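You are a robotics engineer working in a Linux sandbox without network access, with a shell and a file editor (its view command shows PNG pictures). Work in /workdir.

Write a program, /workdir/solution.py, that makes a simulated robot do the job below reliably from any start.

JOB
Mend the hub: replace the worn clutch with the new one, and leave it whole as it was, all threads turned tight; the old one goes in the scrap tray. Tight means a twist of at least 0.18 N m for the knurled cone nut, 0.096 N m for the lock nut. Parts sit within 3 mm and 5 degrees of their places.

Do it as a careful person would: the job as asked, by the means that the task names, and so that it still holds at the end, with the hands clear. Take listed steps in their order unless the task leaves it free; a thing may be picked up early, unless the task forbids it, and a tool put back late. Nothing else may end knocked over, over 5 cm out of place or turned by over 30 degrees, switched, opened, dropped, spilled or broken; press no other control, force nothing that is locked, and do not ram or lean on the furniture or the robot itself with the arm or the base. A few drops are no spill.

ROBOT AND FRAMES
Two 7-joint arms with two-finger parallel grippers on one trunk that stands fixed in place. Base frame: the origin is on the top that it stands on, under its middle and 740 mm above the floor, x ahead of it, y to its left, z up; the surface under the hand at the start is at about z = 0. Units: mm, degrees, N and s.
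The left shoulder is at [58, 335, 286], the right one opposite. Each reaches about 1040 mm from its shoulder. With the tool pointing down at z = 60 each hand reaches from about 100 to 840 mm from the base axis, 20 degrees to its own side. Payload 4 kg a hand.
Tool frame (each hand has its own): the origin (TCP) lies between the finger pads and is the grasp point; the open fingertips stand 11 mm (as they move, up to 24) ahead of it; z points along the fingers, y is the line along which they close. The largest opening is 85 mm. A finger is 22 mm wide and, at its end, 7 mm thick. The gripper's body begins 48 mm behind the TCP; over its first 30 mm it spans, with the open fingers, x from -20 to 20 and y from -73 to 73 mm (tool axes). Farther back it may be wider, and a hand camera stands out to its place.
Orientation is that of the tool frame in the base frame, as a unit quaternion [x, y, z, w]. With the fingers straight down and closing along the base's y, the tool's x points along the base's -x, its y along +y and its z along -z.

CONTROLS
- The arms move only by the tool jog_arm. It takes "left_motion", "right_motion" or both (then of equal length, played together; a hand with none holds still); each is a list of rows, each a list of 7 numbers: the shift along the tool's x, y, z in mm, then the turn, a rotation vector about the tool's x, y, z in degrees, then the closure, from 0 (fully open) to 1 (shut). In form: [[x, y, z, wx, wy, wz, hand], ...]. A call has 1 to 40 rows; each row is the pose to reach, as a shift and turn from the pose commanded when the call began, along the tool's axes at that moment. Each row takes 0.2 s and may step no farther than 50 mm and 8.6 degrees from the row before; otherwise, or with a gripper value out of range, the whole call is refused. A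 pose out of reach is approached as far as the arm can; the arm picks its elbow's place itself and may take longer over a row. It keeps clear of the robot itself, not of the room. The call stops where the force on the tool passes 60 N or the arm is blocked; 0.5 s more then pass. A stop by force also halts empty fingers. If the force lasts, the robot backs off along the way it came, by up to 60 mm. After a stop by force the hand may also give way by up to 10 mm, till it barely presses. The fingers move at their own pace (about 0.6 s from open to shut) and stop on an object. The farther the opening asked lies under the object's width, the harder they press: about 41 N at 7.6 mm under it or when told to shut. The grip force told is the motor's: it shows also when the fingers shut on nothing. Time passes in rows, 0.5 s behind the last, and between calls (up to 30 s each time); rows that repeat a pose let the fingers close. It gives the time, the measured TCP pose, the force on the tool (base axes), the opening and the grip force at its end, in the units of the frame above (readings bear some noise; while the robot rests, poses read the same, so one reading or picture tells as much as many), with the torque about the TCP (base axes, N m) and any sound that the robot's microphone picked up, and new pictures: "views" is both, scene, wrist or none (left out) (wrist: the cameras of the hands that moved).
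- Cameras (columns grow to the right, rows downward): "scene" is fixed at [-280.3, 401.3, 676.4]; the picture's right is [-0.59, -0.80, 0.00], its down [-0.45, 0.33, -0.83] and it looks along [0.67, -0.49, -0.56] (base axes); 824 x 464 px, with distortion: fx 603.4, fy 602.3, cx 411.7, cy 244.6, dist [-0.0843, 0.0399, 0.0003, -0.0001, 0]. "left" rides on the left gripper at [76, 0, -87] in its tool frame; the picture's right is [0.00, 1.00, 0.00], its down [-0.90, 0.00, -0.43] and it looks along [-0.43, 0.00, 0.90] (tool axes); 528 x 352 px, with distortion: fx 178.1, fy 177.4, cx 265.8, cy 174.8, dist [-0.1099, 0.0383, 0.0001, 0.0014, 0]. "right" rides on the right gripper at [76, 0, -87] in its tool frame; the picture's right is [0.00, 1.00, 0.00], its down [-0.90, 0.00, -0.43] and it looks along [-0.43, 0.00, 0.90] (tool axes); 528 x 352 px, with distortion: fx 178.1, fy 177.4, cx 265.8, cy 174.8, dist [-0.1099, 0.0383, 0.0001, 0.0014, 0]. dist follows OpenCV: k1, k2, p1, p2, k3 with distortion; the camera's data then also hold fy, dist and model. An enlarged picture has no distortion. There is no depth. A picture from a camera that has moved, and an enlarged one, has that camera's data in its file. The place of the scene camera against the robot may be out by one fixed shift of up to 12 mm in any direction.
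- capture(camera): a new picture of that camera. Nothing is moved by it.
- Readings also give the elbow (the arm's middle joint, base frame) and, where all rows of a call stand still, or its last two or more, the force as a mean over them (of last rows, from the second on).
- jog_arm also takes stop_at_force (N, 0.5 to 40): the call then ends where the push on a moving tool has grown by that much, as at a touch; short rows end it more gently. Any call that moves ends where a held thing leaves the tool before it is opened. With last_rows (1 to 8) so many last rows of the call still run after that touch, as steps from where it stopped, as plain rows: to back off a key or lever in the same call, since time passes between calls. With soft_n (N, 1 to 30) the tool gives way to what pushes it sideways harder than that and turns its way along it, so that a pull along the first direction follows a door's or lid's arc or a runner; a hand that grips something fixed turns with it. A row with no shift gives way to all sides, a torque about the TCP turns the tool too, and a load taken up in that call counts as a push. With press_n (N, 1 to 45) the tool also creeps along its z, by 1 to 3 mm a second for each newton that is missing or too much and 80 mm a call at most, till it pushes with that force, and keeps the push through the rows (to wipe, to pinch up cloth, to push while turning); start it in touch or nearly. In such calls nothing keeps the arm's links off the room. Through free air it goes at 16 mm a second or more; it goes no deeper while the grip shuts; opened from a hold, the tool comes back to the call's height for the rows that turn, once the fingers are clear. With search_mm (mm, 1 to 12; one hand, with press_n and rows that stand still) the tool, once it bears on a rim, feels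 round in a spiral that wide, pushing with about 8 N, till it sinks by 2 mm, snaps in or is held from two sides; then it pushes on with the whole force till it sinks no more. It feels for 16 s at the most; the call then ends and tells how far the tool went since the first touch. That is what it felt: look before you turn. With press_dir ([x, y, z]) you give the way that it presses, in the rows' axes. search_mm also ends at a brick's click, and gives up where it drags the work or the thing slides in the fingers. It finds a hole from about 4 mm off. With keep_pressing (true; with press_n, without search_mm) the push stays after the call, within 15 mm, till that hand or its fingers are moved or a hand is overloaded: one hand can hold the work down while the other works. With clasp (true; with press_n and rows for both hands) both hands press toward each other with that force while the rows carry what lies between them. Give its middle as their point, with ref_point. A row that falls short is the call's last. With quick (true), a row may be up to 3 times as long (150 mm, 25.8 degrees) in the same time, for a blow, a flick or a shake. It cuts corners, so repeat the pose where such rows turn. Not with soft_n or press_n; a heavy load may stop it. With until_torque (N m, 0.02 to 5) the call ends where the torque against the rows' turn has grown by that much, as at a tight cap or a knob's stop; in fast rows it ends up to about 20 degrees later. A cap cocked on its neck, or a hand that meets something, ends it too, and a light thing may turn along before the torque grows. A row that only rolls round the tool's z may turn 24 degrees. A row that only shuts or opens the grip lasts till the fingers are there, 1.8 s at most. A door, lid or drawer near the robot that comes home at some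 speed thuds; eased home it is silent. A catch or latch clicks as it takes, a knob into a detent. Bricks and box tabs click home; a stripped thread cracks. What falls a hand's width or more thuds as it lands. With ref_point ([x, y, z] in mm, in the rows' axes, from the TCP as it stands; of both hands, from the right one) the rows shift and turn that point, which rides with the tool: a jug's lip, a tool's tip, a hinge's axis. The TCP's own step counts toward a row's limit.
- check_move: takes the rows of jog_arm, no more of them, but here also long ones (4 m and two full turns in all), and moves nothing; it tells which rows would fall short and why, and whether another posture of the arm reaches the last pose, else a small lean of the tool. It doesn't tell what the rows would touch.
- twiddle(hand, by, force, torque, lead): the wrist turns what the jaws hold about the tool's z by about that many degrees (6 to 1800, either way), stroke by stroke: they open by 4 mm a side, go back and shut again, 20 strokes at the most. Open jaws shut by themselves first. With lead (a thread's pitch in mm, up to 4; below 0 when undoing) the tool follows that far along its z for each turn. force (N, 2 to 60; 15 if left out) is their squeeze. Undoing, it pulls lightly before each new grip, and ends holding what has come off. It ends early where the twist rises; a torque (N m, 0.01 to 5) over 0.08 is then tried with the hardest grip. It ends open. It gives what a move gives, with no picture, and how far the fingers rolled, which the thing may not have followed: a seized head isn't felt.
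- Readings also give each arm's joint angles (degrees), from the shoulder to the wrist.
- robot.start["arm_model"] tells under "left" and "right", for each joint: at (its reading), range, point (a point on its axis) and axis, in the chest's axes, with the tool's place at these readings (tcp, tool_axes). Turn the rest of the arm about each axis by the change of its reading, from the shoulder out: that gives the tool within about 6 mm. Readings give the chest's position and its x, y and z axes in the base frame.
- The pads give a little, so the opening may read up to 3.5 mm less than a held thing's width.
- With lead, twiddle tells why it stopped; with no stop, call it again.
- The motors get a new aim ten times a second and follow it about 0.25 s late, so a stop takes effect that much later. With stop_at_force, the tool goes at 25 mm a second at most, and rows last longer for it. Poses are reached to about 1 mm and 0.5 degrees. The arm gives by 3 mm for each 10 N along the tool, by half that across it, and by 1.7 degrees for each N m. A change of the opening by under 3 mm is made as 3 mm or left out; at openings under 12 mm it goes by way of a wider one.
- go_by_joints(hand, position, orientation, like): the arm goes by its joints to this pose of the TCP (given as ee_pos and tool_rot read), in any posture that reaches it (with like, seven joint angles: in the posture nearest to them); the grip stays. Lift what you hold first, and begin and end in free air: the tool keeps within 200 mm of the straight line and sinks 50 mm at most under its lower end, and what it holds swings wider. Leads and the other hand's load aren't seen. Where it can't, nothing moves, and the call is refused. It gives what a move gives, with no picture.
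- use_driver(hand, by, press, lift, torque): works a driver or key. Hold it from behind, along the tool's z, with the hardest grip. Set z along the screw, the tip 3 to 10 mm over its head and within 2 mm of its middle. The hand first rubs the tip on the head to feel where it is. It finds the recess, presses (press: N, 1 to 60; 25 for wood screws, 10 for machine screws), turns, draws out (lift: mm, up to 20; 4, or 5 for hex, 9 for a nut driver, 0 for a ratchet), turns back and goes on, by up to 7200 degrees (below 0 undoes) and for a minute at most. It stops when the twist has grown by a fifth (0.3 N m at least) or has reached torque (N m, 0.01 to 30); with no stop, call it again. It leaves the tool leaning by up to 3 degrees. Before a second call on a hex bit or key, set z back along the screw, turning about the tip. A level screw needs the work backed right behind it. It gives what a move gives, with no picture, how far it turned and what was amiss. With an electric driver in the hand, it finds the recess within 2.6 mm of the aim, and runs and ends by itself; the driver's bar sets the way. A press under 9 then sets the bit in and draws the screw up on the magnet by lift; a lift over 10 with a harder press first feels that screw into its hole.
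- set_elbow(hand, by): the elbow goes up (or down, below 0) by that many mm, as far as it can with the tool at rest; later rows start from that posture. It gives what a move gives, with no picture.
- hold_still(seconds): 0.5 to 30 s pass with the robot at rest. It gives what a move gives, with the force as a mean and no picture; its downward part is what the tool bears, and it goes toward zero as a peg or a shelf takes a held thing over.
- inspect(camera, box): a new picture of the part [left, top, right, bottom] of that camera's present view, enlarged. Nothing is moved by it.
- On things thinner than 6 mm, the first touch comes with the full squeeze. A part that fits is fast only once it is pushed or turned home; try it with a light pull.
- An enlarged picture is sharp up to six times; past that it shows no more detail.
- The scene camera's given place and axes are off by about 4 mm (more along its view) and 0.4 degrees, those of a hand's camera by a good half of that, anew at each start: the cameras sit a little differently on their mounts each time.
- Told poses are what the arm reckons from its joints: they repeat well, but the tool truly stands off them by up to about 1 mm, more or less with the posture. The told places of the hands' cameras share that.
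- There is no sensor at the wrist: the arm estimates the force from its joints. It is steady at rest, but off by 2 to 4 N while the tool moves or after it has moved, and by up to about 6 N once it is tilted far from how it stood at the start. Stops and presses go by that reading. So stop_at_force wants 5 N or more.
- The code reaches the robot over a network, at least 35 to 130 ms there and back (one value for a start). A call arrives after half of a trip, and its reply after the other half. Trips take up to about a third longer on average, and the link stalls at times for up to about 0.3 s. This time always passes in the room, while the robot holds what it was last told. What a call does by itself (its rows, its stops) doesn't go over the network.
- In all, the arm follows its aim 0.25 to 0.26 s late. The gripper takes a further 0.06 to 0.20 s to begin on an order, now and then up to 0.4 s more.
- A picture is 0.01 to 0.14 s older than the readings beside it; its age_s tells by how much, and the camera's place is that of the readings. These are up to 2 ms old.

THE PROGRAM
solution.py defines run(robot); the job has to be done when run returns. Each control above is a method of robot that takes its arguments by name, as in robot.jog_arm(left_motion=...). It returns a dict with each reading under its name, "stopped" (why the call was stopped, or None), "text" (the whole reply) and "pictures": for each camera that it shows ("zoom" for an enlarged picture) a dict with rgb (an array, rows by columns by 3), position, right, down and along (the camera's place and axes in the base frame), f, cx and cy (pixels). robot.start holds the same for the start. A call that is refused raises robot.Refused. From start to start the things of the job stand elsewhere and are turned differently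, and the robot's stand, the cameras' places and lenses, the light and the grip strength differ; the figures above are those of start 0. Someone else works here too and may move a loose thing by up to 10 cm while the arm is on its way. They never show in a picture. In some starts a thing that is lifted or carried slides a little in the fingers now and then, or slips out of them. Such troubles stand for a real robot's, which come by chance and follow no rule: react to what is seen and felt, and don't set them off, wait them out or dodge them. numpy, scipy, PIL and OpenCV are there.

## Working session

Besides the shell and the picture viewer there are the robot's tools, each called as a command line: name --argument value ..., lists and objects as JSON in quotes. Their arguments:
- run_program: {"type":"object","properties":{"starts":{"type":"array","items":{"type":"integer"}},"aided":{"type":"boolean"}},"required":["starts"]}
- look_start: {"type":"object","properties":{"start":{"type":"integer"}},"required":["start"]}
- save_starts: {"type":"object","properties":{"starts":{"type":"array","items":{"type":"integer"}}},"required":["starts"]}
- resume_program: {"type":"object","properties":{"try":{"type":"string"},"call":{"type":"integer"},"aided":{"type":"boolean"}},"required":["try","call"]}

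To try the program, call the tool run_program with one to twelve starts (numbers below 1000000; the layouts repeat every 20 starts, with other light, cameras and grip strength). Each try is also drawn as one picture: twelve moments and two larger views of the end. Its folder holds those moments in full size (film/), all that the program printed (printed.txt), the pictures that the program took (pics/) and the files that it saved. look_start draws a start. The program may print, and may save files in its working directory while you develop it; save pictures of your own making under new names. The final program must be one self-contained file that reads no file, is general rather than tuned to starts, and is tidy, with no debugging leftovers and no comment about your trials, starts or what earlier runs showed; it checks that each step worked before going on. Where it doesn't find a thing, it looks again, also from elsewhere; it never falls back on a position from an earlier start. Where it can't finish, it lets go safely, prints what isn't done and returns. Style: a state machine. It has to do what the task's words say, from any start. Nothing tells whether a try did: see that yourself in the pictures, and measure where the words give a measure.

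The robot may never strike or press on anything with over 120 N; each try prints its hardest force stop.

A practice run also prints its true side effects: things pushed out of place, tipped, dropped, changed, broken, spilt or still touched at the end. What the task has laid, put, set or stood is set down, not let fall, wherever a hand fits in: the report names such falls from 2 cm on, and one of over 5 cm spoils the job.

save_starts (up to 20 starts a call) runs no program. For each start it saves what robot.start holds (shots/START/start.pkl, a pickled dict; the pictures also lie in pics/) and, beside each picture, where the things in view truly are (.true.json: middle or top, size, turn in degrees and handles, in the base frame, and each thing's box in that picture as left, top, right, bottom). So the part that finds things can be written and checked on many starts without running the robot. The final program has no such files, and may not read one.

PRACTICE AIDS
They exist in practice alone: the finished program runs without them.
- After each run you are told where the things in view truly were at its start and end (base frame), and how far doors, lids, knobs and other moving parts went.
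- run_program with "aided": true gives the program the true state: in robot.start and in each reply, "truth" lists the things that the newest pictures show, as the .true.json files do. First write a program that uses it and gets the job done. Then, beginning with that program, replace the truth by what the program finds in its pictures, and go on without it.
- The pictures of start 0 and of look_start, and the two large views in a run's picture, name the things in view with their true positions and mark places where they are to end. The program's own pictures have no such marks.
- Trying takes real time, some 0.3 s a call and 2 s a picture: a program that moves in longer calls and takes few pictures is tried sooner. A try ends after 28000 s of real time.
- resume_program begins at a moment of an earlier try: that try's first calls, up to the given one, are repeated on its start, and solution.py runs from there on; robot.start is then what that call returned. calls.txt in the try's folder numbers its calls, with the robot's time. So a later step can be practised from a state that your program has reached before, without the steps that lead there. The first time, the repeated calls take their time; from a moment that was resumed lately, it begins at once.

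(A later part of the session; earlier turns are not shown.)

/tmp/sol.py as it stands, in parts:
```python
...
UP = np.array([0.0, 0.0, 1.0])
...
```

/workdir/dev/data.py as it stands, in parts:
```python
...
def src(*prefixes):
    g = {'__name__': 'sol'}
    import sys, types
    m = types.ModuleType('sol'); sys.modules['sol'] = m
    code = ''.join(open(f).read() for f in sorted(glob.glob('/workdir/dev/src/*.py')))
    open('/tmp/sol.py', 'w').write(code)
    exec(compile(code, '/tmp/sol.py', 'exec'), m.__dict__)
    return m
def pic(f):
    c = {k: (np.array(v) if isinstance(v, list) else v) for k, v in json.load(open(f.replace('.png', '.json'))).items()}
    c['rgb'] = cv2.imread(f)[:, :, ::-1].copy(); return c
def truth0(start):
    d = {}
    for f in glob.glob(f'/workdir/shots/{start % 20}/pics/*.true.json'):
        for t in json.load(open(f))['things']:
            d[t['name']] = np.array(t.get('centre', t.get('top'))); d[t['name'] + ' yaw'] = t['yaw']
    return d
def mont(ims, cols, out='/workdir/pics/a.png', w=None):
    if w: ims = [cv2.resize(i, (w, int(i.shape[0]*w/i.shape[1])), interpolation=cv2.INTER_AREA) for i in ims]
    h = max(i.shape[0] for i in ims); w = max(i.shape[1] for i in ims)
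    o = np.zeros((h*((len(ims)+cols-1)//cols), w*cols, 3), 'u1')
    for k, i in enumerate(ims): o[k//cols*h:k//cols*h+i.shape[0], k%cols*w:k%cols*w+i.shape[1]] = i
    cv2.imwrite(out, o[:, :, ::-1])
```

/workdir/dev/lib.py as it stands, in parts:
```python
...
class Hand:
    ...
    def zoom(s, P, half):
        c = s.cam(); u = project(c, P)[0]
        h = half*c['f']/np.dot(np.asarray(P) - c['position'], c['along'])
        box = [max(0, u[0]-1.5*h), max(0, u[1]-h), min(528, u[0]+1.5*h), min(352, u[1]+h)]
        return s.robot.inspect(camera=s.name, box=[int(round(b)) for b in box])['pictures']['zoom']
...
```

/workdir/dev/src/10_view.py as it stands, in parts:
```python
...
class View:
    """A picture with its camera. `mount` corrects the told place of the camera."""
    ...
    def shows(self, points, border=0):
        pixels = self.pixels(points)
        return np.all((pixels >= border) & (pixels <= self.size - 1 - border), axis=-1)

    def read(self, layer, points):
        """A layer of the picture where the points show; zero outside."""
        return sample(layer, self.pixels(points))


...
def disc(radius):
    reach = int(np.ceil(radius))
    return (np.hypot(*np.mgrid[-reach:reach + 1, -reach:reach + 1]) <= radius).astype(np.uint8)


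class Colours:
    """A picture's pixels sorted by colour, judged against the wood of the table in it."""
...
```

```bash
cd /workdir; cat dev/src/00_head.py dev/src/10_view.py dev/data.py dev/lib.py dev/mk.sh dev/kin.py
```

```text
"""Mend the coaster hub: swap its worn clutch for the new one and scrap the old.

The job is a state machine (class Job). Lengths are in mm, angles in degrees, forces in N.
"""
from dataclasses import dataclass

import cv2
import numpy as np
from scipy import ndimage
from scipy.spatial.transform import Rotation

UP = np.array([0.0, 0.0, 1.0])


class Trouble(Exception):
    """A step can't be carried out."""


# ---------------------------------------------------------------- geometry

def wrap(angle, period=360.0):
    return (angle + period / 2) % period - period / 2


def heading(angle):
    return np.array([np.cos(np.radians(angle)), np.sin(np.radians(angle)), 0.0])


def bearing(vector):
    return np.degrees(np.arctan2(vector[1], vector[0]))


def turn(rotvec):
    return Rotation.from_rotvec(np.array(rotvec, float), degrees=True).as_matrix()


def rotvec_of(matrix):
    return Rotation.from_matrix(matrix).as_rotvec(degrees=True)


def at(xy, z):
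    return np.array([xy[0], xy[1], z], float)


def distance(a, b):
    """The distance between two places as seen from above."""
    return float(np.hypot(a[0] - b[0], a[1] - b[1]))


def pointing_down(yaw, lean=0.0):
    """Tool axes with the camera toward `yaw` and the wrist leaning away from it by `lean`."""
    return np.column_stack([heading(yaw), heading(yaw - 90), -UP]) @ turn([0, lean, 0])


def yaw_of(tool):
    return bearing(tool[:, 1]) + 90


@dataclass
class Pose:
    """A frame: its origin and its axes as columns."""
    pos: np.ndarray
    rot: np.ndarray

    def __mul__(self, inner):
        return Pose(self.pos + self.rot @ inner.pos, self.rot @ inner.rot)

    def inverse(self):
        return Pose(-self.rot.T @ self.pos, self.rot.T)

    def place(self, points):
        return self.pos + np.asarray(points, float) @ self.rot.T

    def shifted(self, shift):
        return Pose(self.pos + shift, self.rot)

    @property
    def tilt(self):
        return float(np.degrees(np.arccos(np.clip(self.rot[2, 2], -1, 1))))


def upright(xy, z=0.0, spin=0.0):
    return Pose(at(xy, z), turn([0, 0, spin]))


# ---------------------------------------------------------------- pictures

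class View:
    """A picture with its camera. `mount` corrects the told place of the camera."""

    def __init__(self, picture, mount=None):
        self.rgb = np.asarray(picture["rgb"])
        self.size = np.array(self.rgb.shape[1::-1])
        self.focal = np.array([picture["f"], picture.get("fy", picture["f"])])
        self.centre = np.array([picture["cx"], picture["cy"]])
        self.dist = picture.get("dist")
        axes = np.column_stack([picture["right"], picture["down"], picture["along"]])
        self.told = Pose(np.array(picture["position"], float), Rotation.from_matrix(axes).as_matrix())
        self.pose = self.told if mount is None else self.told * mount

    def pixels(self, points):
        """Where points of the base frame show; far outside the picture if they don't."""
        local = (np.asarray(points, float) - self.pose.pos) @ self.pose.rot
        flat = local[..., :2] / np.maximum(local[..., 2:], 1.0)
        if self.dist is not None:
            k1, k2, p1, p2, k3 = self.dist
            flat = np.clip(flat, -4, 4)
            x, y = flat[..., 0], flat[..., 1]
            r2 = x * x + y * y
            gain = 1 + r2 * (k1 + r2 * (k2 + r2 * k3))
            flat = np.stack([x * gain + 2 * p1 * x * y + p2 * (r2 + 2 * x * x),
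                             y * gain + 2 * p2 * x * y + p1 * (r2 + 2 * y * y)], -1)
        return flat * self.focal + self.centre

    def shows(self, points, border=0):
        pixels = self.pixels(points)
        return np.all((pixels >= border) & (pixels <= self.size - 1 - border), axis=-1)

    def read(self, layer, points):
        """A layer of the picture where the points show; zero outside."""
        return sample(layer, self.pixels(points))


def sample(layer, pixels):
    grid = np.clip(pixels, -1e4, 1e4).astype(np.float32)
    grid = grid.reshape(grid.shape[0], -1, 2)
    values = cv2.remap(layer.astype(np.float32, copy=False), grid, None, cv2.INTER_LINEAR)
    return values.reshape(pixels.shape[:-1] + layer.shape[2:])


def disc(radius):
    reach = int(np.ceil(radius))
    return (np.hypot(*np.mgrid[-reach:reach + 1, -reach:reach + 1]) <= radius).astype(np.uint8)


class Colours:
    """A picture's pixels sorted by colour, judged against the wood of the table in it."""

    def __init__(self, view):
        rgb = cv2.GaussianBlur(view.rgb.astype(np.float32), (0, 0), 0.8) + 6
        red, green, blue = np.log(rgb).transpose(2, 0, 1)
        self.light = (red + green) / 2
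        self.warmth = self.light - blue
        self.redness = red - green
        ground = np.stack(np.meshgrid(np.arange(80, 520, 8.0), np.arange(-400, 300, 8.0), [0.0]), -1)[:, :, 0]
        seen = view.read(np.dstack([self.light, self.warmth, self.redness]), ground)[view.shows(ground)]
        woody = seen[(seen[:, 0] > 4.2) & (seen[:, 1] > 0.25) & (seen[:, 2] < 0.5)]
        light, warmth, redness = np.median(woody, axis=0) if len(woody) > 30 else (5.1, 0.5, 0.2)
        self.light = self.light - light
        self.warmth = self.warmth - warmth
        self.redness = self.redness - redness
        self.wood = ((self.warmth > -0.45 * warmth) & (self.warmth < 0.5) & (self.light > -0.75)
                     & (np.abs(self.redness - 0.3 * self.warmth) < 0.11))
        self.red = (self.redness > 0.45) & (self.warmth < 0.5)
        self.blue = (self.redness < -0.45) & (self.warmth < -0.7)
        self.black = self.light < -0.9
        self.brass = (self.warmth > 0.3) & (self.redness < 0.4)


import glob, json, pickle, os, numpy as np, cv2
np.set_printoptions(precision=2, suppress=True, linewidth=170)
def src(*prefixes):
    g = {'__name__': 'sol'}
    import sys, types
    m = types.ModuleType('sol'); sys.modules['sol'] = m
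    code = ''.join(open(f).read() for f in sorted(glob.glob('/workdir/dev/src/*.py')))
    open('/tmp/sol.py', 'w').write(code)
    exec(compile(code, '/tmp/sol.py', 'exec'), m.__dict__)
    return m
def pic(f):
    c = {k: (np.array(v) if isinstance(v, list) else v) for k, v in json.load(open(f.replace('.png', '.json'))).items()}
    c['rgb'] = cv2.imread(f)[:, :, ::-1].copy(); return c
def truth0(start):
    d = {}
    for f in glob.glob(f'/workdir/shots/{start % 20}/pics/*.true.json'):
        for t in json.load(open(f))['things']:
            d[t['name']] = np.array(t.get('centre', t.get('top'))); d[t['name'] + ' yaw'] = t['yaw']
    return d
def mont(ims, cols, out='/workdir/pics/a.png', w=None):
    if w: ims = [cv2.resize(i, (w, int(i.shape[0]*w/i.shape[1])), interpolation=cv2.INTER_AREA) for i in ims]
    h = max(i.shape[0] for i in ims); w = max(i.shape[1] for i in ims)
    o = np.zeros((h*((len(ims)+cols-1)//cols), w*cols, 3), 'u1')
    for k, i in enumerate(ims): o[k//cols*h:k//cols*h+i.shape[0], k%cols*w:k%cols*w+i.shape[1]] = i
    cv2.imwrite(out, o[:, :, ::-1])
import numpy as np, cv2, pickle
from scipy.spatial.transform import Rotation as Rot
np.set_printoptions(precision=2, suppress=True, linewidth=160)

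def down(yaw, tilt=0.0):
    c, s = np.cos(np.radians(yaw)), np.sin(np.radians(yaw))
    R = np.array([[c, s, 0], [s, -c, 0], [0, 0, -1.0]])
    return R @ Rot.from_euler('y', tilt, degrees=True).as_matrix()

def project(pic, P):
    d = np.atleast_2d(np.asarray(P, float)) - pic['position']
    z = d @ pic['along']; x = d @ pic['right'] / z; y = d @ pic['down'] / z
    if pic.get('dist') is not None:
        k1, k2, p1, p2, k3 = pic['dist']; r2 = x*x + y*y
        g = 1 + k1*r2 + k2*r2*r2 + k3*r2**3
        x, y = x*g + 2*p1*x*y + p2*(r2 + 2*x*x), y*g + p1*(r2 + 2*y*y) + 2*p2*x*y
    return np.stack([pic['f']*x + pic['cx'], pic.get('fy', pic['f'])*y + pic['cy']], -1)

LOG = open('log.txt', 'a')
def log(*a): print(*a, file=LOG, flush=True)

def tip(w): return 24 - 57.15*(1 - np.sqrt(1 - ((w/2 - 5.5)/57.15)**2))
def G(w): return float(np.clip(1 - w/85, 0, 1))

class Hand:
    def __init__(s, robot, name):
        s.robot, s.name, s.r = robot, name, robot.start
        s.grip = G(s.width - (7.6 if s.r[name + '_grip_force'] > 5 else 0))
        s.lens = dict(f=178.1, fy=177.4, cx=265.8, cy=174.8, dist=[-0.1099, 0.0383, 0.0001, 0.0014, 0])
        s.sync()
    def sync(s): s.cp, s.cR = s.p, s.R
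    @property
    def p(s): return np.array(s.r[s.name + '_ee_pos'])
    @property
    def R(s): return Rot.from_quat(s.r[s.name + '_tool_rot']).as_matrix()
    @property
    def width(s): return s.r[s.name + '_width']
    @property
    def F(s): return np.array(s.r[s.name + '_force'])
    def note(s, tag):
        r, n = s.r, s.name
        ex = [l for l in r['text'].split('\n') if not l.startswith(('left', 'right', 'chest', 't:'))]
        yaw = np.degrees(np.arctan2(s.R[1, 0], s.R[0, 0]))
        log(f"{tag}: t={r['t']} p={r[n+'_ee_pos']} yaw={yaw:.1f} F={r[n+'_force']} Tz={r[n+'_torque'][2]} w={r[n+'_width']} g={r[n+'_grip_force']} q7={r[n+'_joint angles'][6]}", r['stopped'] or '', ' | '.join(ex)[:400])
    def jog(s, rows, tag='jog', **kw):
        s.r = s.robot.jog_arm(**{s.name + '_motion': [[float(v) for v in r] for r in rows]}, **kw)
        s.grip = rows[-1][6]
        s.cp = s.cp + s.cR @ np.array(rows[-1][:3], float); s.cR = s.cR @ Rot.from_rotvec(rows[-1][3:6], degrees=True).as_matrix()
        if s.r['stopped'] or 'press_n' in kw or 'soft_n' in kw: s.sync()
        if tag: s.note(tag)
        return s.r
    def move(s, p=None, R=None, grip=None, step=40, turn=8.4, hold=0, tag='move', **kw):
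        p = s.cp if p is None else np.asarray(p, float); R = s.cR if R is None else R
        g = s.grip if grip is None else grip
        d = s.cR.T @ (p - s.cp); w = Rot.from_matrix(s.cR.T @ R).as_rotvec(degrees=True)
        n = max(1, int(np.ceil(max(np.linalg.norm(d)/step, np.linalg.norm(w)/turn))))
        rows = [[*(d*(i+1)/n), *(w*(i+1)/n), g] for i in range(n)]
        return s.jog(rows + rows[-1:]*hold, tag, **kw)
    def roll(s, a, tag='roll', dz=0, **kw):
        n = int(np.ceil(abs(a)/23.9))
        return s.jog([[0, 0, dz*(i+1)/n, 0, 0, a*(i+1)/n, s.grip] for i in range(n)], tag, **kw)
    def fingers(s, g, tag='fingers'):
        return s.jog([[0, 0, 0, 0, 0, 0, g]], tag)
    def opening(s, w, tag='fingers'): return s.fingers(G(w), tag)
    def cam(s):
        R = s.R
        return dict(s.lens, position=s.p + R @ [76, 0, -87], right=R @ [0, 1, 0], down=R @ [-.9027, 0, -.4303], along=R @ [-.4303, 0, .9027])
    def zoom(s, P, half):
        c = s.cam(); u = project(c, P)[0]
        h = half*c['f']/np.dot(np.asarray(P) - c['position'], c['along'])
        box = [max(0, u[0]-1.5*h), max(0, u[1]-h), min(528, u[0]+1.5*h), min(352, u[1]+h)]
        return s.robot.inspect(camera=s.name, box=[int(round(b)) for b in box])['pictures']['zoom']
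    def twiddle(s, **kw):
        s.r = s.robot.twiddle(hand=s.name, **kw); s.note(f'twiddle {kw}'); s.grip = G(s.width); s.sync(); return s.r
    def joints(s, p, R, **kw):
        s.r = s.robot.go_by_joints(hand=s.name, position=[float(v) for v in p], orientation=[float(v) for v in Rot.from_matrix(R).as_quat()], **kw); s.note('joints'); s.sync(); return s.r
    def still(s, t=0.5):
        s.r = s.robot.hold_still(seconds=t); s.note('still'); return s.r

def truth(robot, cam='scene', names=None):
    r = robot.capture(camera=cam)
    for t in r.get('truth', []):
        if 'leaflet' not in t['name'] and 'tray' not in t['name'] and (names is None or t['name'] in names): log('     T', t['name'], t.get('centre'), 'yaw', t.get('yaw'), 'tilt', t.get('tilt'), t.get('foot_top_z'), t.get('size') if names is None else '')
    return {t['name']: t for t in r.get('truth', [])}
#!/bin/bash
cat /workdir/dev/lib.py "$1" > /workdir/solution.py
import numpy as np, pickle
from scipy.spatial.transform import Rotation as Rot
np.set_printoptions(precision=1, suppress=True, linewidth=160)
def fk(m, q, chest=np.array([0,0,285.8])):
    R=np.eye(3); t=np.zeros(3); pts=[]; ax=[]
    for i in range(7):
        p=np.array(m['point'][i]); a=np.array(m['axis'][i]); a=a/np.linalg.norm(a)
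        pts.append(R@p+t+chest); ax.append(R@a)
        Ri=Rot.from_rotvec(a*np.radians(q[i]-m['at'][i])).as_matrix()
        t=t+R@(p-Ri@p); R=R@Ri
    return R@np.array(m['tcp'])+t+chest, R@np.array(m['tool_axes']).T, np.array(pts), np.array(ax)
if __name__=='__main__':
    s=pickle.load(open('shots/6/start.pkl','rb')); m=s['arm_model']['right']
    for q in ([112.6,43.8,71.9,98.2,-43.8,71.6,-90.1],[29.1,58.7,-86.2,95.1,59.0,83.8,118.8],[47.8,32.7,-34.7,96.3,21.3,57.6,90.1]):
        p,R,pts,ax=fk(m,q); print(p,R[:,0],R[:,2],'elbow',pts[3],'wrist',pts[5])
    for q in ([0,0,0,0,0,0,0],[0,30,0,90,0,60,0]):
        for h in ('left','right'):
            p,R,pts,ax=fk(s['arm_model'][h],q); print(h,q,p,R[:,0],R[:,2],pts[1],pts[3],pts[5])
    p,R,pts,ax=fk(s['arm_model']['left'],[-76.6,29.9,-89.3,74.1,30.7,103.3,175.3]); print('left',p,pts[3])
    import cv2
    N=[];D=[]
    for st,a,b in ((4,(397,385),(283,0)),(0,(550,430),(824,50)),(13,(428,165),(442,0)),(11,(520,345),(700,135)),(17,(346,322),(178,0)),(16,(322,383),(20,20))):
        c=pickle.load(open(f'shots/{st}/start.pkl','rb'))['pictures']['scene']
        K=np.array([[c['f'],0,c['cx']],[0,c['fy'],c['cy']],[0,0,1]])
        u=cv2.undistortPoints(np.array([[a],[b]],float),K,c['dist'])[:,0]
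        r=[c['along']+x*c['right']+y*c['down'] for x,y in u]; n=np.cross(*r); n/=np.linalg.norm(n); N.append(n); D.append(n@c['position'])
    N=np.array(N);D=np.array(D)
    for z in (130,400,700):
        x,res,*_=np.linalg.lstsq(N[:,:2],D-N[:,2]*z,rcond=None); print('mast',z,x,res)
    c=pickle.load(open('shots/4/start.pkl','rb'))['pictures']['scene']
    c2=pickle.load(open('shots/0/start.pkl','rb'))['pictures']['scene']
    import sys; sys.path.insert(0,'dev')
    exec(open('dev/lib.py').read().split('LOG =')[0])
    im=[]
    for st,box in ((4,(300,330,480,464)),(0,(470,350,650,464)),(9,(240,360,400,464)),(13,(370,120,490,230))):
        c=pickle.load(open(f'shots/{st}/start.pkl','rb'))['pictures']['scene']; I=cv2.resize(c['rgb'][box[1]:box[3],box[0]:box[2],::-1],None,fx=3,fy=3)
        for z in (0,130):
            P=[[x,y,z] for x,y in ((-85,-25),(65,-25),(65,25),(-85,25))] if z else [[40*np.cos(a),40*np.sin(a),0] for a in np.arange(0,6.3,.3)]
            cv2.polylines(I,[((project(c,P)-box[:2])*3).astype(int)],True,(0,255,255))
        o=np.zeros((402,540,3),'u1'); o[:I.shape[0],:I.shape[1]]=I; im.append(o)
    cv2.imwrite('pics/a.png',np.vstack([np.hstack(im[:2]),np.hstack(im[2:])]))
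```

```bash
cd /workdir; cat dev/e6.py dev/e7.py dev/e8.py dev/e9.py | head -220; ls runs/007_start6/pics | head -80
```

```text
Q = np.array([-4.5, 0, 19])
def stroke(R, a, w, **kw):
    n = int(np.ceil(abs(a)/23.9)); cl, op = G(w-7), G(w+9)
    rows = [[0,0,0,0,0,0,cl]] + [[0,0,a/360*(i+1)/n,0,0,a*(i+1)/n,cl] for i in range(n)]
    rows += [[0,0,a/360,0,0,a,op]] + [[0,0,a/360,0,0,a*(1-(i+1)/n),op] for i in range(n)]
    R.jog(rows, 'stroke', **kw)
def run(robot):
    L = Hand(robot, 'left'); R = Hand(robot, 'right'); H = np.array([210, 100.0])
    T = down(90, 35)
    at = lambda xy, z: np.array([*xy, z + 7.4]) - T @ Q
    R.move([*H, 230], down(90), grip=G(52)); R.move(at(H, 175), T, hold=1); R.zoom([*H, 120], 40)
    R.move(at(H, 67), step=15, hold=1, ); L.zoom([*H, 100], 55); R.zoom([*H, 90], 35)
    R.fingers(1); L.zoom([*H, 75], 25)
    R.move(at(H, 170), step=5, stop_at_force=20); truth(robot, 'left', ['worn clutch', 'brake sleeve']); R.zoom([*H, 190], 30)
    tr = [430, -234]
    R.move(at(tr, 170)); R.move(at(tr, 15)); R.move(at(tr, -2), step=3, stop_at_force=6); R.opening(50); R.move(at(tr, 150)); truth(robot, 'right', ['worn clutch'])
    C = [368, 107]
    R.move(at(C, 150)); R.move(at(C, 40), hold=1); R.zoom([*C, 20], 35); R.move(at(C, 0), step=15, hold=1); R.fingers(1); R.zoom([*C, 20], 35)
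    R.move(at(C, 165)); R.move(at(H, 165), hold=2); R.zoom([*H, 185], 30); truth(robot, 'left', ['clutch'])
    R.move(at(H, 60), step=5, stop_at_force=10); R.opening(50); truth(robot, 'left', ['clutch']); R.move(at(H, 175))
    R.move([*H, 250], down(90)); R.move([*H, 250], down(180))
    def carry(xy, zg, seat, w, name):
        R.move([*xy, 250], grip=G(w)); R.move([*xy, zg + 30]); R.move([*xy, zg], step=15, hold=1); R.fingers(1)
        R.move([*xy, zg + 162]); R.move([*H, zg + 162], hold=2); truth(robot, 'left', [name])
        R.move([*H, zg + seat - 4], step=5, stop_at_force=10); truth(robot, 'left', [name]); R.opening(w); truth(robot, 'left', [name])
    carry([259, -171], 87.5, 37, 60, 'hub shell'); R.move([*H, 250])
    carry([179, -122], 46.5, 96, 50, 'sprocket driver'); R.move([*H, 250])
    carry([250, -60], 25.5, 128, 35, 'knurled cone nut')
    R.move([*H, 159.5], down(180), hold=1)
    R.roll(-120)
    for k in range(6):
        stroke(R, 300, 25); truth(robot, 'left', ['knurled cone nut'])
def run(robot):
    R = Hand(robot, 'right'); H = np.array([210, 100.0])
    R.move([*H, 153.5], down(-60), hold=1)
    R.fingers(1)
    R.roll(280, dz=0.6); R.still(); truth(robot, 'left', ['knurled cone nut'])
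    for k in range(40):
        R.jog([[0,0,0,0,0,5,1]]*3, 'step')
        if k % 4 == 3: truth(robot, 'left', ['knurled cone nut'])
        if k == 15 : 
            R.opening(35); R.roll(-120); R.fingers(1)
        if 'crack' in R.r['text']: print('crack'); break
def run(robot):
    L = Hand(robot, 'left'); R = Hand(robot, 'right')
    t = {t['name']: t for t in robot.start['truth']}; H = np.array(t['lock nut']['centre'][:2])
    L.move([400, 450, 420]); R.move([*H, 300], down(180), grip=G(30)); R.move([*H, 165], step=25, hold=1)
    R.fingers(1)
    for k in range(6):
        R.jog([[0,0,0,0,0,-4,1]]*3, 'step'); truth(robot, 'right', ['lock nut'])
    R.roll(-36); R.opening(30); R.roll(60); R.fingers(1); truth(robot, 'right', ['lock nut'])
    R.roll(36)
    for k in range(24):
        R.jog([[0,0,0,0,0,4,1]]*3, 'step'); truth(robot, 'right', ['lock nut'])
    R.opening(30); R.move([*H, 200])
def run(robot):
    L = Hand(robot, 'left'); R = Hand(robot, 'right')
    t = {t['name']: t for t in robot.start['truth']}; H = np.array(t['lock nut']['centre'][:2])
    shots = []
    def shot(cam):
        r = robot.capture(camera=cam); shots.append((cam, r))
    L.move([*L.cp[:2], 450]); L.move([330, 250, 450], down(180, 15), hold=1); shot('left')
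    L.move([330, 520, 480], down(-150), hold=1); shot('left')
    R.move([*R.cp[:2], 450])
    for p, Rr in (([330, -330, 430], down(160, 10)), ([330, -100, 430], down(180, 10)), ([330, 130, 430], down(180, 10)), ([220, 30, 400], down(90, 25))):
        R.move(p, Rr, hold=1); shot('right')
    shot('scene')
    R.move([*H, 300], down(90), hold=1); shot('right')
    R.move([*H, 190], down(90), hold=2, grip=G(45))
    for a in (0, 90, -180):
        if a: R.roll(a); R.jog([[0,0,0,0,0,0,R.grip]]*2)
        shot('right'); z = R.zoom([*H, 140], 36); shots.append(('zoom', dict(R.r, pictures={'zoom': z})))
    for rows in ([[0,0,0,0,0,500,0]], [[0,0,-50,0,0,0,0],[900,0,0,0,0,0,0]], [[0,0,-50,0,0,0,0]], [[*(R.cR.T @ (np.array([0,0,200]) - R.cp)),0,0,0,0]]):
        r = robot.check_move(right_motion=rows); log({k: v for k, v in r.items() if k != 'truth'})
    pickle.dump(shots, open('shots.pkl', 'wb'))
084_zoom.json
084_zoom.png
089_left.json
089_left.png
090_zoom.json
090_zoom.png
091_zoom.json
091_zoom.png
098_right.json
098_right.png
100_zoom.json
100_zoom.png
105_zoom.json
105_zoom.png
106_zoom.json
106_zoom.png
109_zoom.json
109_zoom.png
111_left.json
111_left.png
112_zoom.json
112_zoom.png
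113_zoom.json
113_zoom.png
121_right.json
121_right.png
123_zoom.json
123_zoom.png
125_zoom.json
125_zoom.png
126_zoom.json
126_zoom.png
130_zoom.json
130_zoom.png
131_right.json
131_right.png
```

View /workdir/start0/pics/000_scene.png

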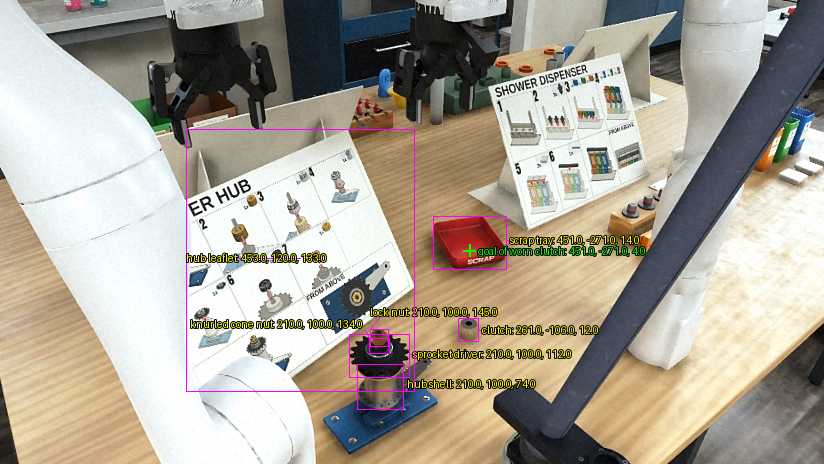

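```bash
cd /workdir; cat > /tmp/a.py <<'E'
import sys; sys.path.insert(0,'dev')
from data import *
for s in range(20):
    d=truth0(s)
    print(s, ' | '.join(f"{k[:9]} {d[k][:2].astype(int)} {d[k+' yaw']:.0f}" for k in ('lock nut','clutch','scrap tray','hub leaflet','game leaflet') if k in d), [k for k in d if 'yaw' not in k and k not in ('lock nut','clutch','scrap tray','hub leaflet','game leaflet','hub shell','sprocket driver','knurled cone nut')])
E
python3 /tmp/a.py; cat shots/0/pics/*scene.true.json | head -c 1500; ls shots/0 shots/0/pics
```

```text
0 lock nut [210 100] -90 | clutch [ 261 -106] -33 | scrap tra [ 451 -271] -110 | hub leafl [453 120] -77 []
1 lock nut [210  50] -90 | clutch [307 105] 135 | scrap tra [ 306 -294] -73 | hub leafl [495 135] -82 []
2 lock nut [160 100] -90 | clutch [114 -71] 21 | scrap tra [ 330 -256] -105 | hub leafl [451 248] -72 []
3 lock nut [210 100] -90 | clutch [342  27] -126 | scrap tra [ 317 -136] -105 | hub leafl [518 206] -79 []
4 lock nut [110 100] -90 | clutch [  3 120] 82 | scrap tra [ 243 -248] -93 | hub leafl [407  98] -90 | game leaf [676   0] 90 []
5 lock nut [210  50] -90 | clutch [ 99 -25] -141 | scrap tra [ 214 -164] 119 | hub leafl [467 143] -84 []
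6 lock nut [210 100] -90 | clutch [368 107] 12 | scrap tra [ 430 -234] -61 | hub leafl [547 157] -86 []
7 lock nut [450  90] -180 | clutch [425 210] -174 | scrap tra [ 100 -127] 172 | hub leafl [ 533 -178] 173 []
8 lock nut [160 150] -90 | clutch [256  -4] 178 | scrap tra [ 396 -165] -129 | hub leafl [431 242] -93 | game leaf [726  50] 90 []
9 lock nut [210 100] -90 | clutch [223 -26] 132 | scrap tra [ 258 -286] -81 | hub leafl [464  97] -108 []
10 lock nut [210   0] -90 | clutch [292  28] -37 | scrap tra [ 334 -187] 108 | hub leafl [475 141] -89 []
11 lock nut [160 100] -90 | clutch [166 -62] -140 | scrap tra [ 201 -252] -81 | hub leafl [438 129] -99 []
12 lock nut [210  50] -90 | clutch [299  56] 139 | scrap tra [ 322 -371] -54 | hub leafl [490  29] -104 []
13 lock nut [450  90] 180 | clutch [160  36] -157 | scrap tra [295 216] -15 | hub leafl [ 543 -152] -171 []
14 lock nut [210  50] -90 | clutch [ 203 -168] 0 | scrap tra [ 450 -242] -80 | hub leafl [430 201] -91 []
15 lock nut [210   0] -90 | clutch [ 235 -133] 54 | scrap tra [ 387 -244] -63 | hub leafl [415  75] -99 []
16 lock nut [210 100] -90 | clutch [ 367 -132] -48 | scrap tra [ 368 -232] -90 | hub leafl [530  73] -85 []
17 lock nut [160 100] -90 | clutch [ 90 -49] 13 | scrap tra [ 290 -284] -83 | hub leafl [439 225] -89 []
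18 lock nut [210 100] -90 | clutch [119  84] -4 | scrap tra [ 320 -299] -76 | hub leafl [423 297] -89 []
19 lock nut [160 150] -90 | clutch [275  36] -159 | scrap tra [ 242 -174] -80 | hub leafl [426 311] -74 []
{"time_s": 0.0, "things": [{"name": "clutch", "centre": [261.0, -106.0, 12.0], "size": [33.0, 31.0, 24.0], "yaw": -33.0, "tilt": 0, "foot_top_z": [0.0, 24.0], "box": [458, 318, 478, 341]}, {"name": "hub shell", "centre": [210.0, 100.0, 74.0], "size": [61.0, 61.0, 74.0], "yaw": -90.0, "tilt": 0, "foot_top_z": [37.0, 111.0], "box": [357, 364, 403, 409]}, {"name": "sprocket driver", "centre": [210.0, 100.0, 112.0], "size": [76.0, 76.0, 32.0], "yaw": -90.0, "tilt": 0, "foot_top_z": [96.0, 128.0], "box": [349, 334, 409, 377]}, {"name": "knurled cone nut", "centre": [210.0, 100.0, 134.0], "size": [26.0, 25.0, 12.0], "yaw": -90.0, "tilt": 0, "foot_top_z": [128.0, 140.0], "box": [369, 338, 389, 353]}, {"name": "lock nut", "centre": [210.0, 100.0, 145.0], "size": [19.0, 22.0, 10.0], "yaw": -90.0, "tilt": 0, "foot_top_z": [140.0, 150.0], "box": [370, 329, 388, 346]}, {"name": "scrap tray", "top": [451.0, -271.0, 4.0], "size": [104.0, 124.0], "yaw": -110.0}, {"name": "hub leaflet", "centre": [453.0, 120.0, 133.0], "size": [420.0, 193.0, 265.0], "yaw": -77.0, "tilt": 0, "foot_top_z": [0.0, 265.0], "box": [186, 129, 414, 391]}, {"name": "scrap tray", "centre": [451.0, -271.0, 14.0], "size": [110.0, 130.0, 28.0], "yaw": -110.0, "tilt": 0, "foot_top_z": [0.0, 28.0], "box": [433, 216, 506, 269]}]}shots/0:
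pics
start.pkl

shots/0/pics:
000_left.json
000_left.png
000_left.true.json
000_right.json
000_right.png
000_right.true.json
000_scene.json
000_scene.png
000_scene.true.json
```

```bash
cd /workdir; python3 - <<'E'
import sys; sys.path.insert(0,'dev')
from data import *
ims=[pickle.load(open(f'shots/{s}/start.pkl','rb'))['pictures']['scene']['rgb'] for s in range(20)]
mont(ims,4,w=480)
E
```

```text
(no output)
```

View /workdir/pics/a.png

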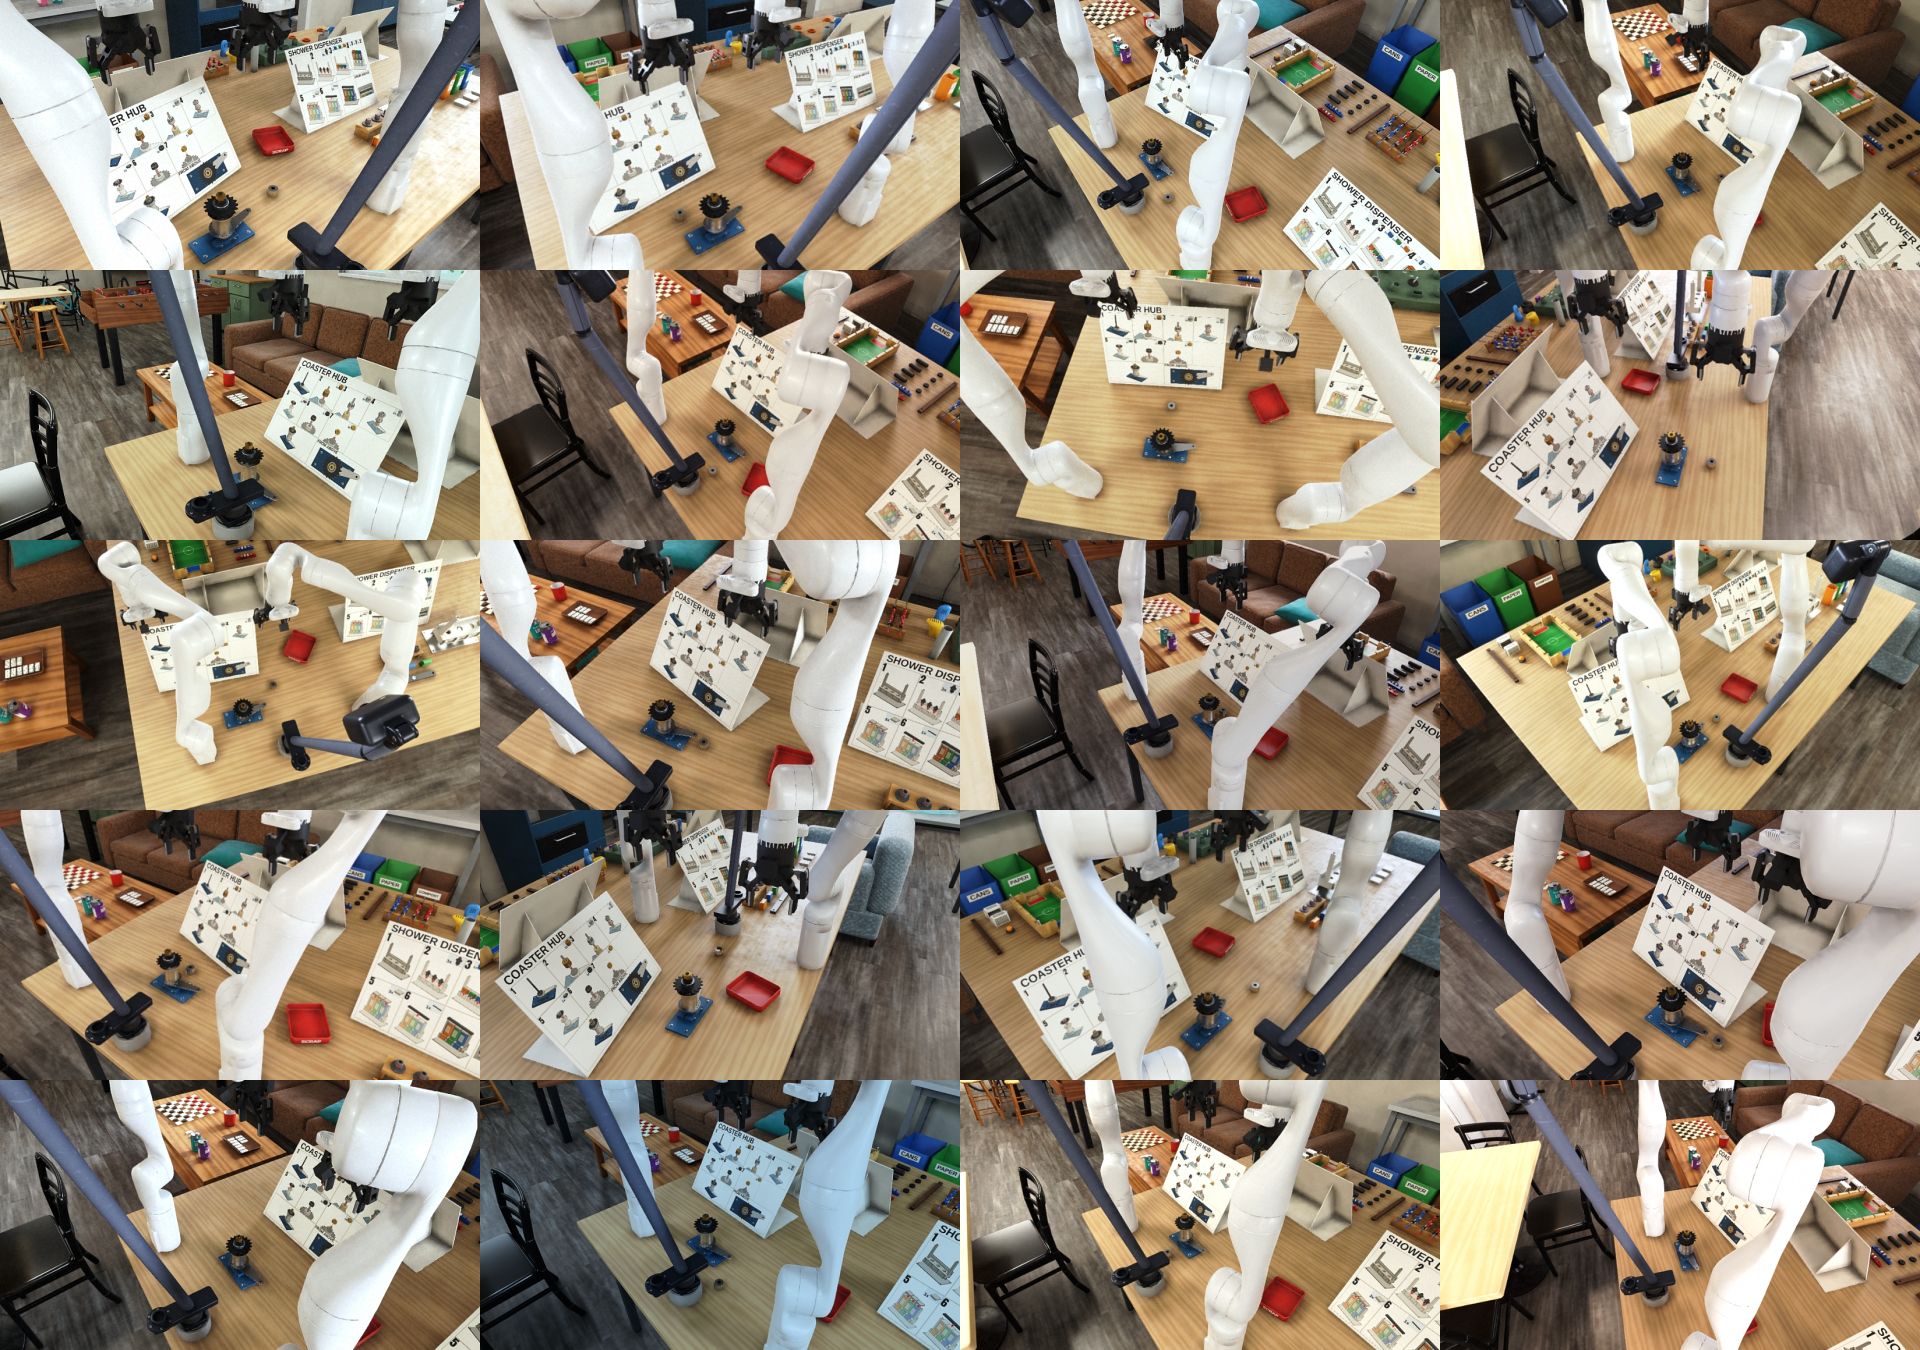

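```bash
cd /workdir; python3 - <<'E'
import sys; sys.path.insert(0,'dev')
from data import *
fs=sorted(glob.glob('runs/011_start4/pics/*zoom.png'))+sorted(glob.glob('runs/011_start17/pics/*zoom.png'))[:1]+sorted(glob.glob('runs/006_start6/pics/*zoom.png'))+sorted(glob.glob('runs/007_start6/pics/*zoom.png'))+sorted(glob.glob('runs/008_start6/pics/*zoom.png'))
print(len(fs))
ims=[]
for f in fs:
    p=pic(f); i=p['rgb']; i=cv2.resize(i,(528,352)); cv2.putText(i,f[5:8]+f.split('/')[-1][:3],(5,25),0,0.8,(255,0,0),2); ims.append(i)
mont(ims,6,w=330)
E
```

```text
33
```

View /workdir/pics/a.png

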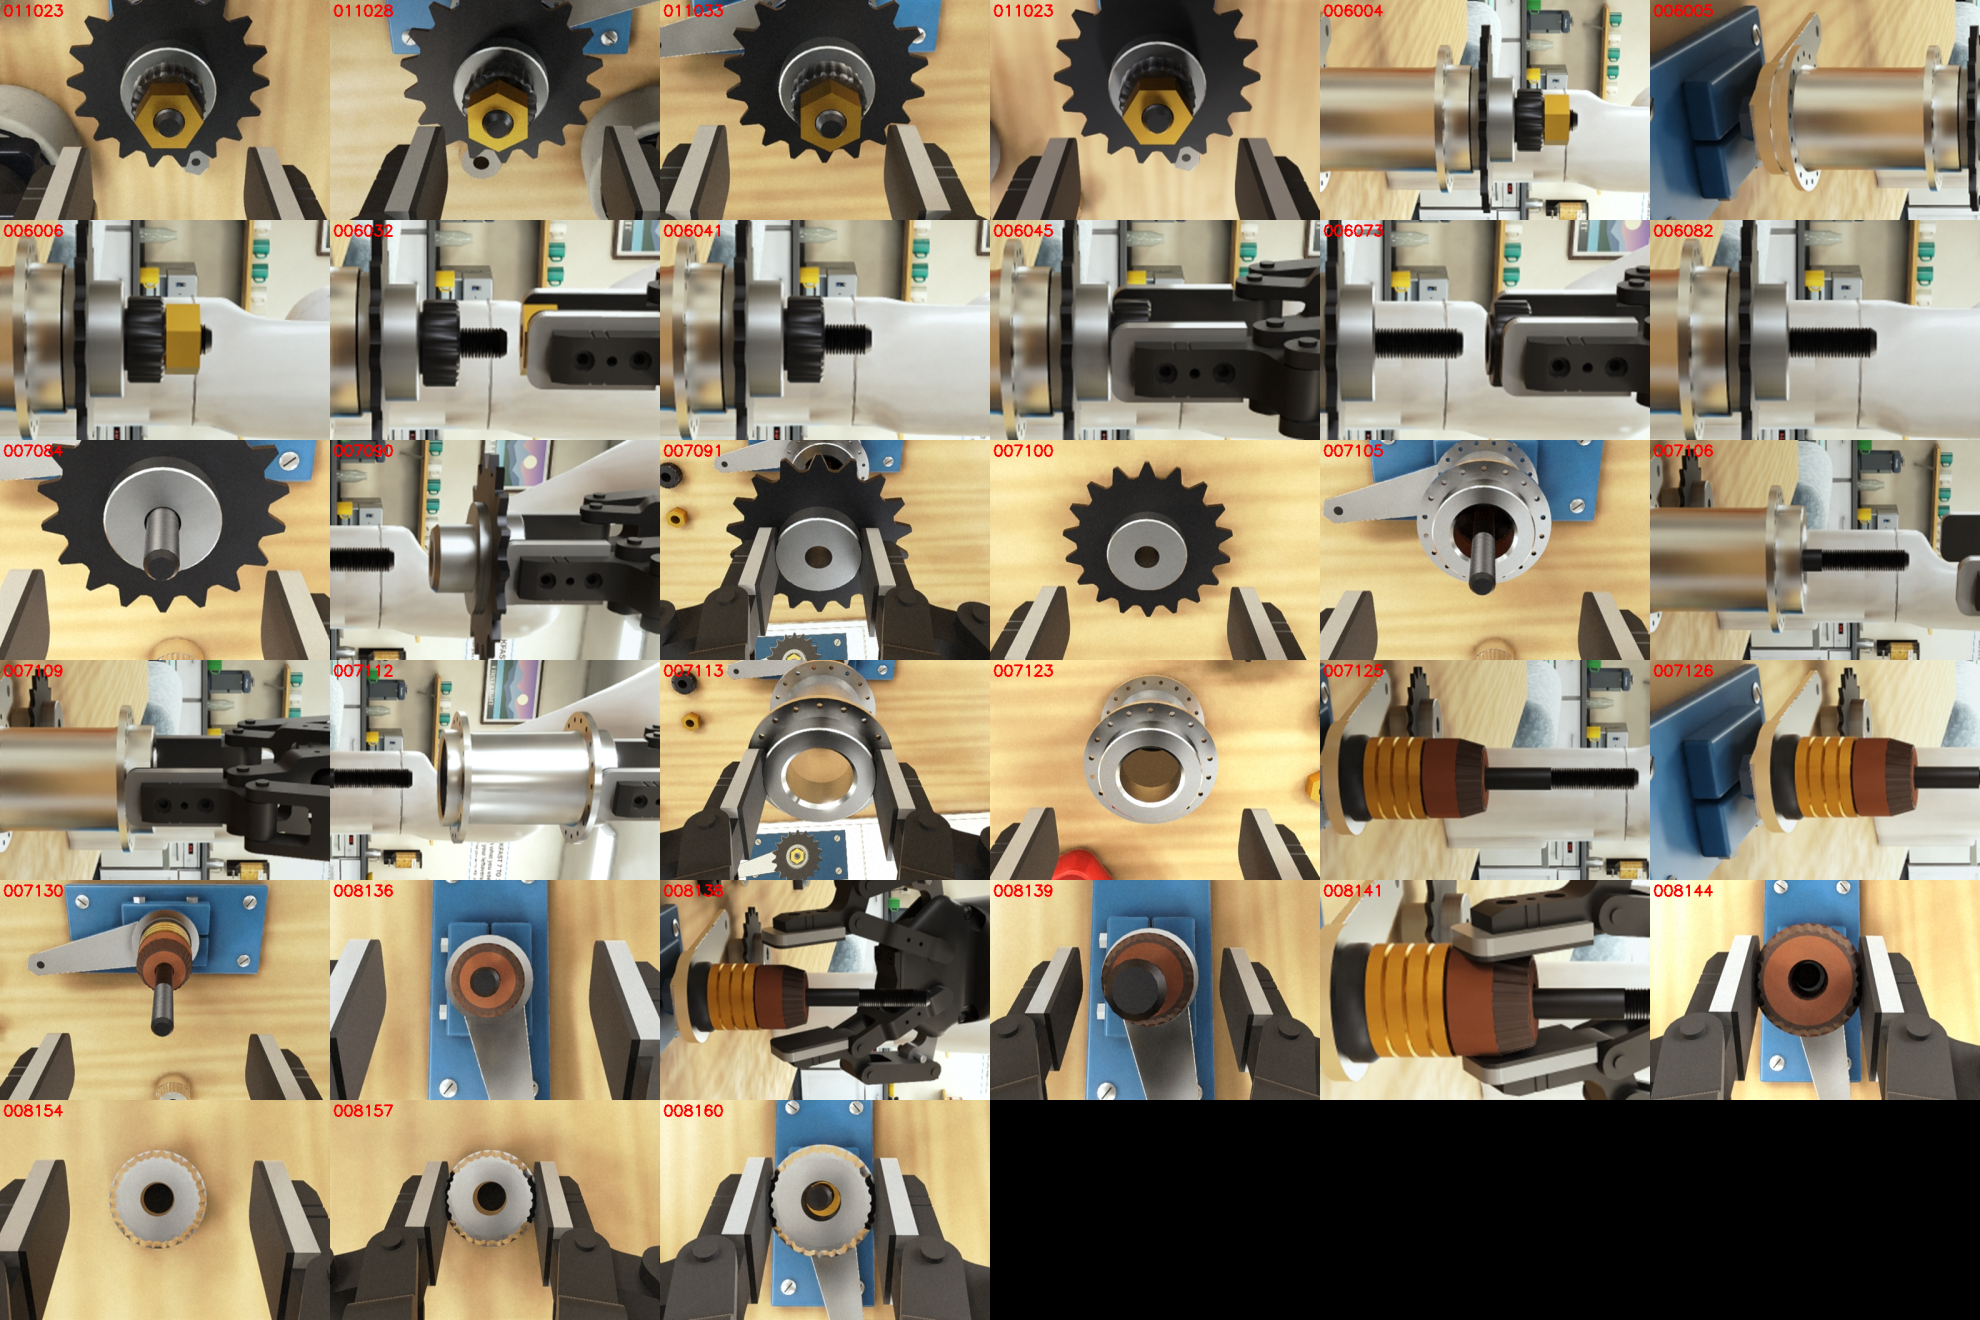

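```bash
cd /workdir; cat > dev/src/30_table.py <<'E'
# ---------------------------------------------------------------- the table

class Table:
    """What stands on the table, carved out of pictures: space seen against bare wood is empty."""
    CELL = 10.0
    XS, YS, ZS = np.arange(-200, 800, CELL), np.arange(-600, 550, CELL), np.arange(0, 290, CELL)
    GROUND = np.stack(np.meshgrid(XS, YS, [0.0], indexing="ij"), -1)[:, :, 0]

    def __init__(self):
        self.space = np.stack(np.meshgrid(self.XS, self.YS, self.ZS, indexing="ij"), -1)
        self.empty = np.zeros(self.space.shape[:3], np.uint8)
        self.views = []

    def add(self, view):
        colours = Colours(view)
        self.views.append((view, colours))
        wood = cv2.morphologyEx(colours.wood.astype(np.uint8), cv2.MORPH_OPEN, disc(2))
        labels, count = ndimage.label(wood)
        large = np.bincount(labels.ravel()) > 400
        large[0] = False
        self.empty += view.read(large[labels], self.space) > 0.9

    def heights(self):
        solid = np.cumprod(self.empty == 0, axis=2).sum(axis=2)
        return solid * self.CELL

    def evidence(self, colour, height):
        """Per cell, the share of the views that show this colour at that height over it."""
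        points = self.GROUND + height * UP
        votes = sum(view.read(getattr(colours, colour), points) for view, colours in self.views)
        return votes / np.maximum(sum(view.shows(points) for view, _ in self.views), 3)


E
cat > dev/t_map.py <<'E'
import sys; sys.path.insert(0,'dev')
from data import *
S=src(); ims=[]
for st in (4,7,13,15,17,19,12,5):
    fs=sorted(glob.glob(f'runs/011_start{st}/pics/*.png')); T=S.Table()
    for k in (3,5,6,7,8): T.add(S.View(pic(fs[k])))
    h=T.heights()
    im=cv2.applyColorMap((np.sqrt(h/290)*255).astype('u1'),cv2.COLORMAP_JET)[:,:,::-1].copy(); im[h==0]=255
    e=np.dstack([T.evidence('red',14),T.evidence('black',117),T.evidence('blue',8)])
    ims+= [cv2.resize(i[::-1,::-1],None,fx=4,fy=4,interpolation=0) for i in (im,(e*255).astype('u1'))]
mont(ims,4)
E
time python3 dev/t_map.py
```

```text
real	0m1.585s
user	0m1.432s
sys	0m0.232s
```

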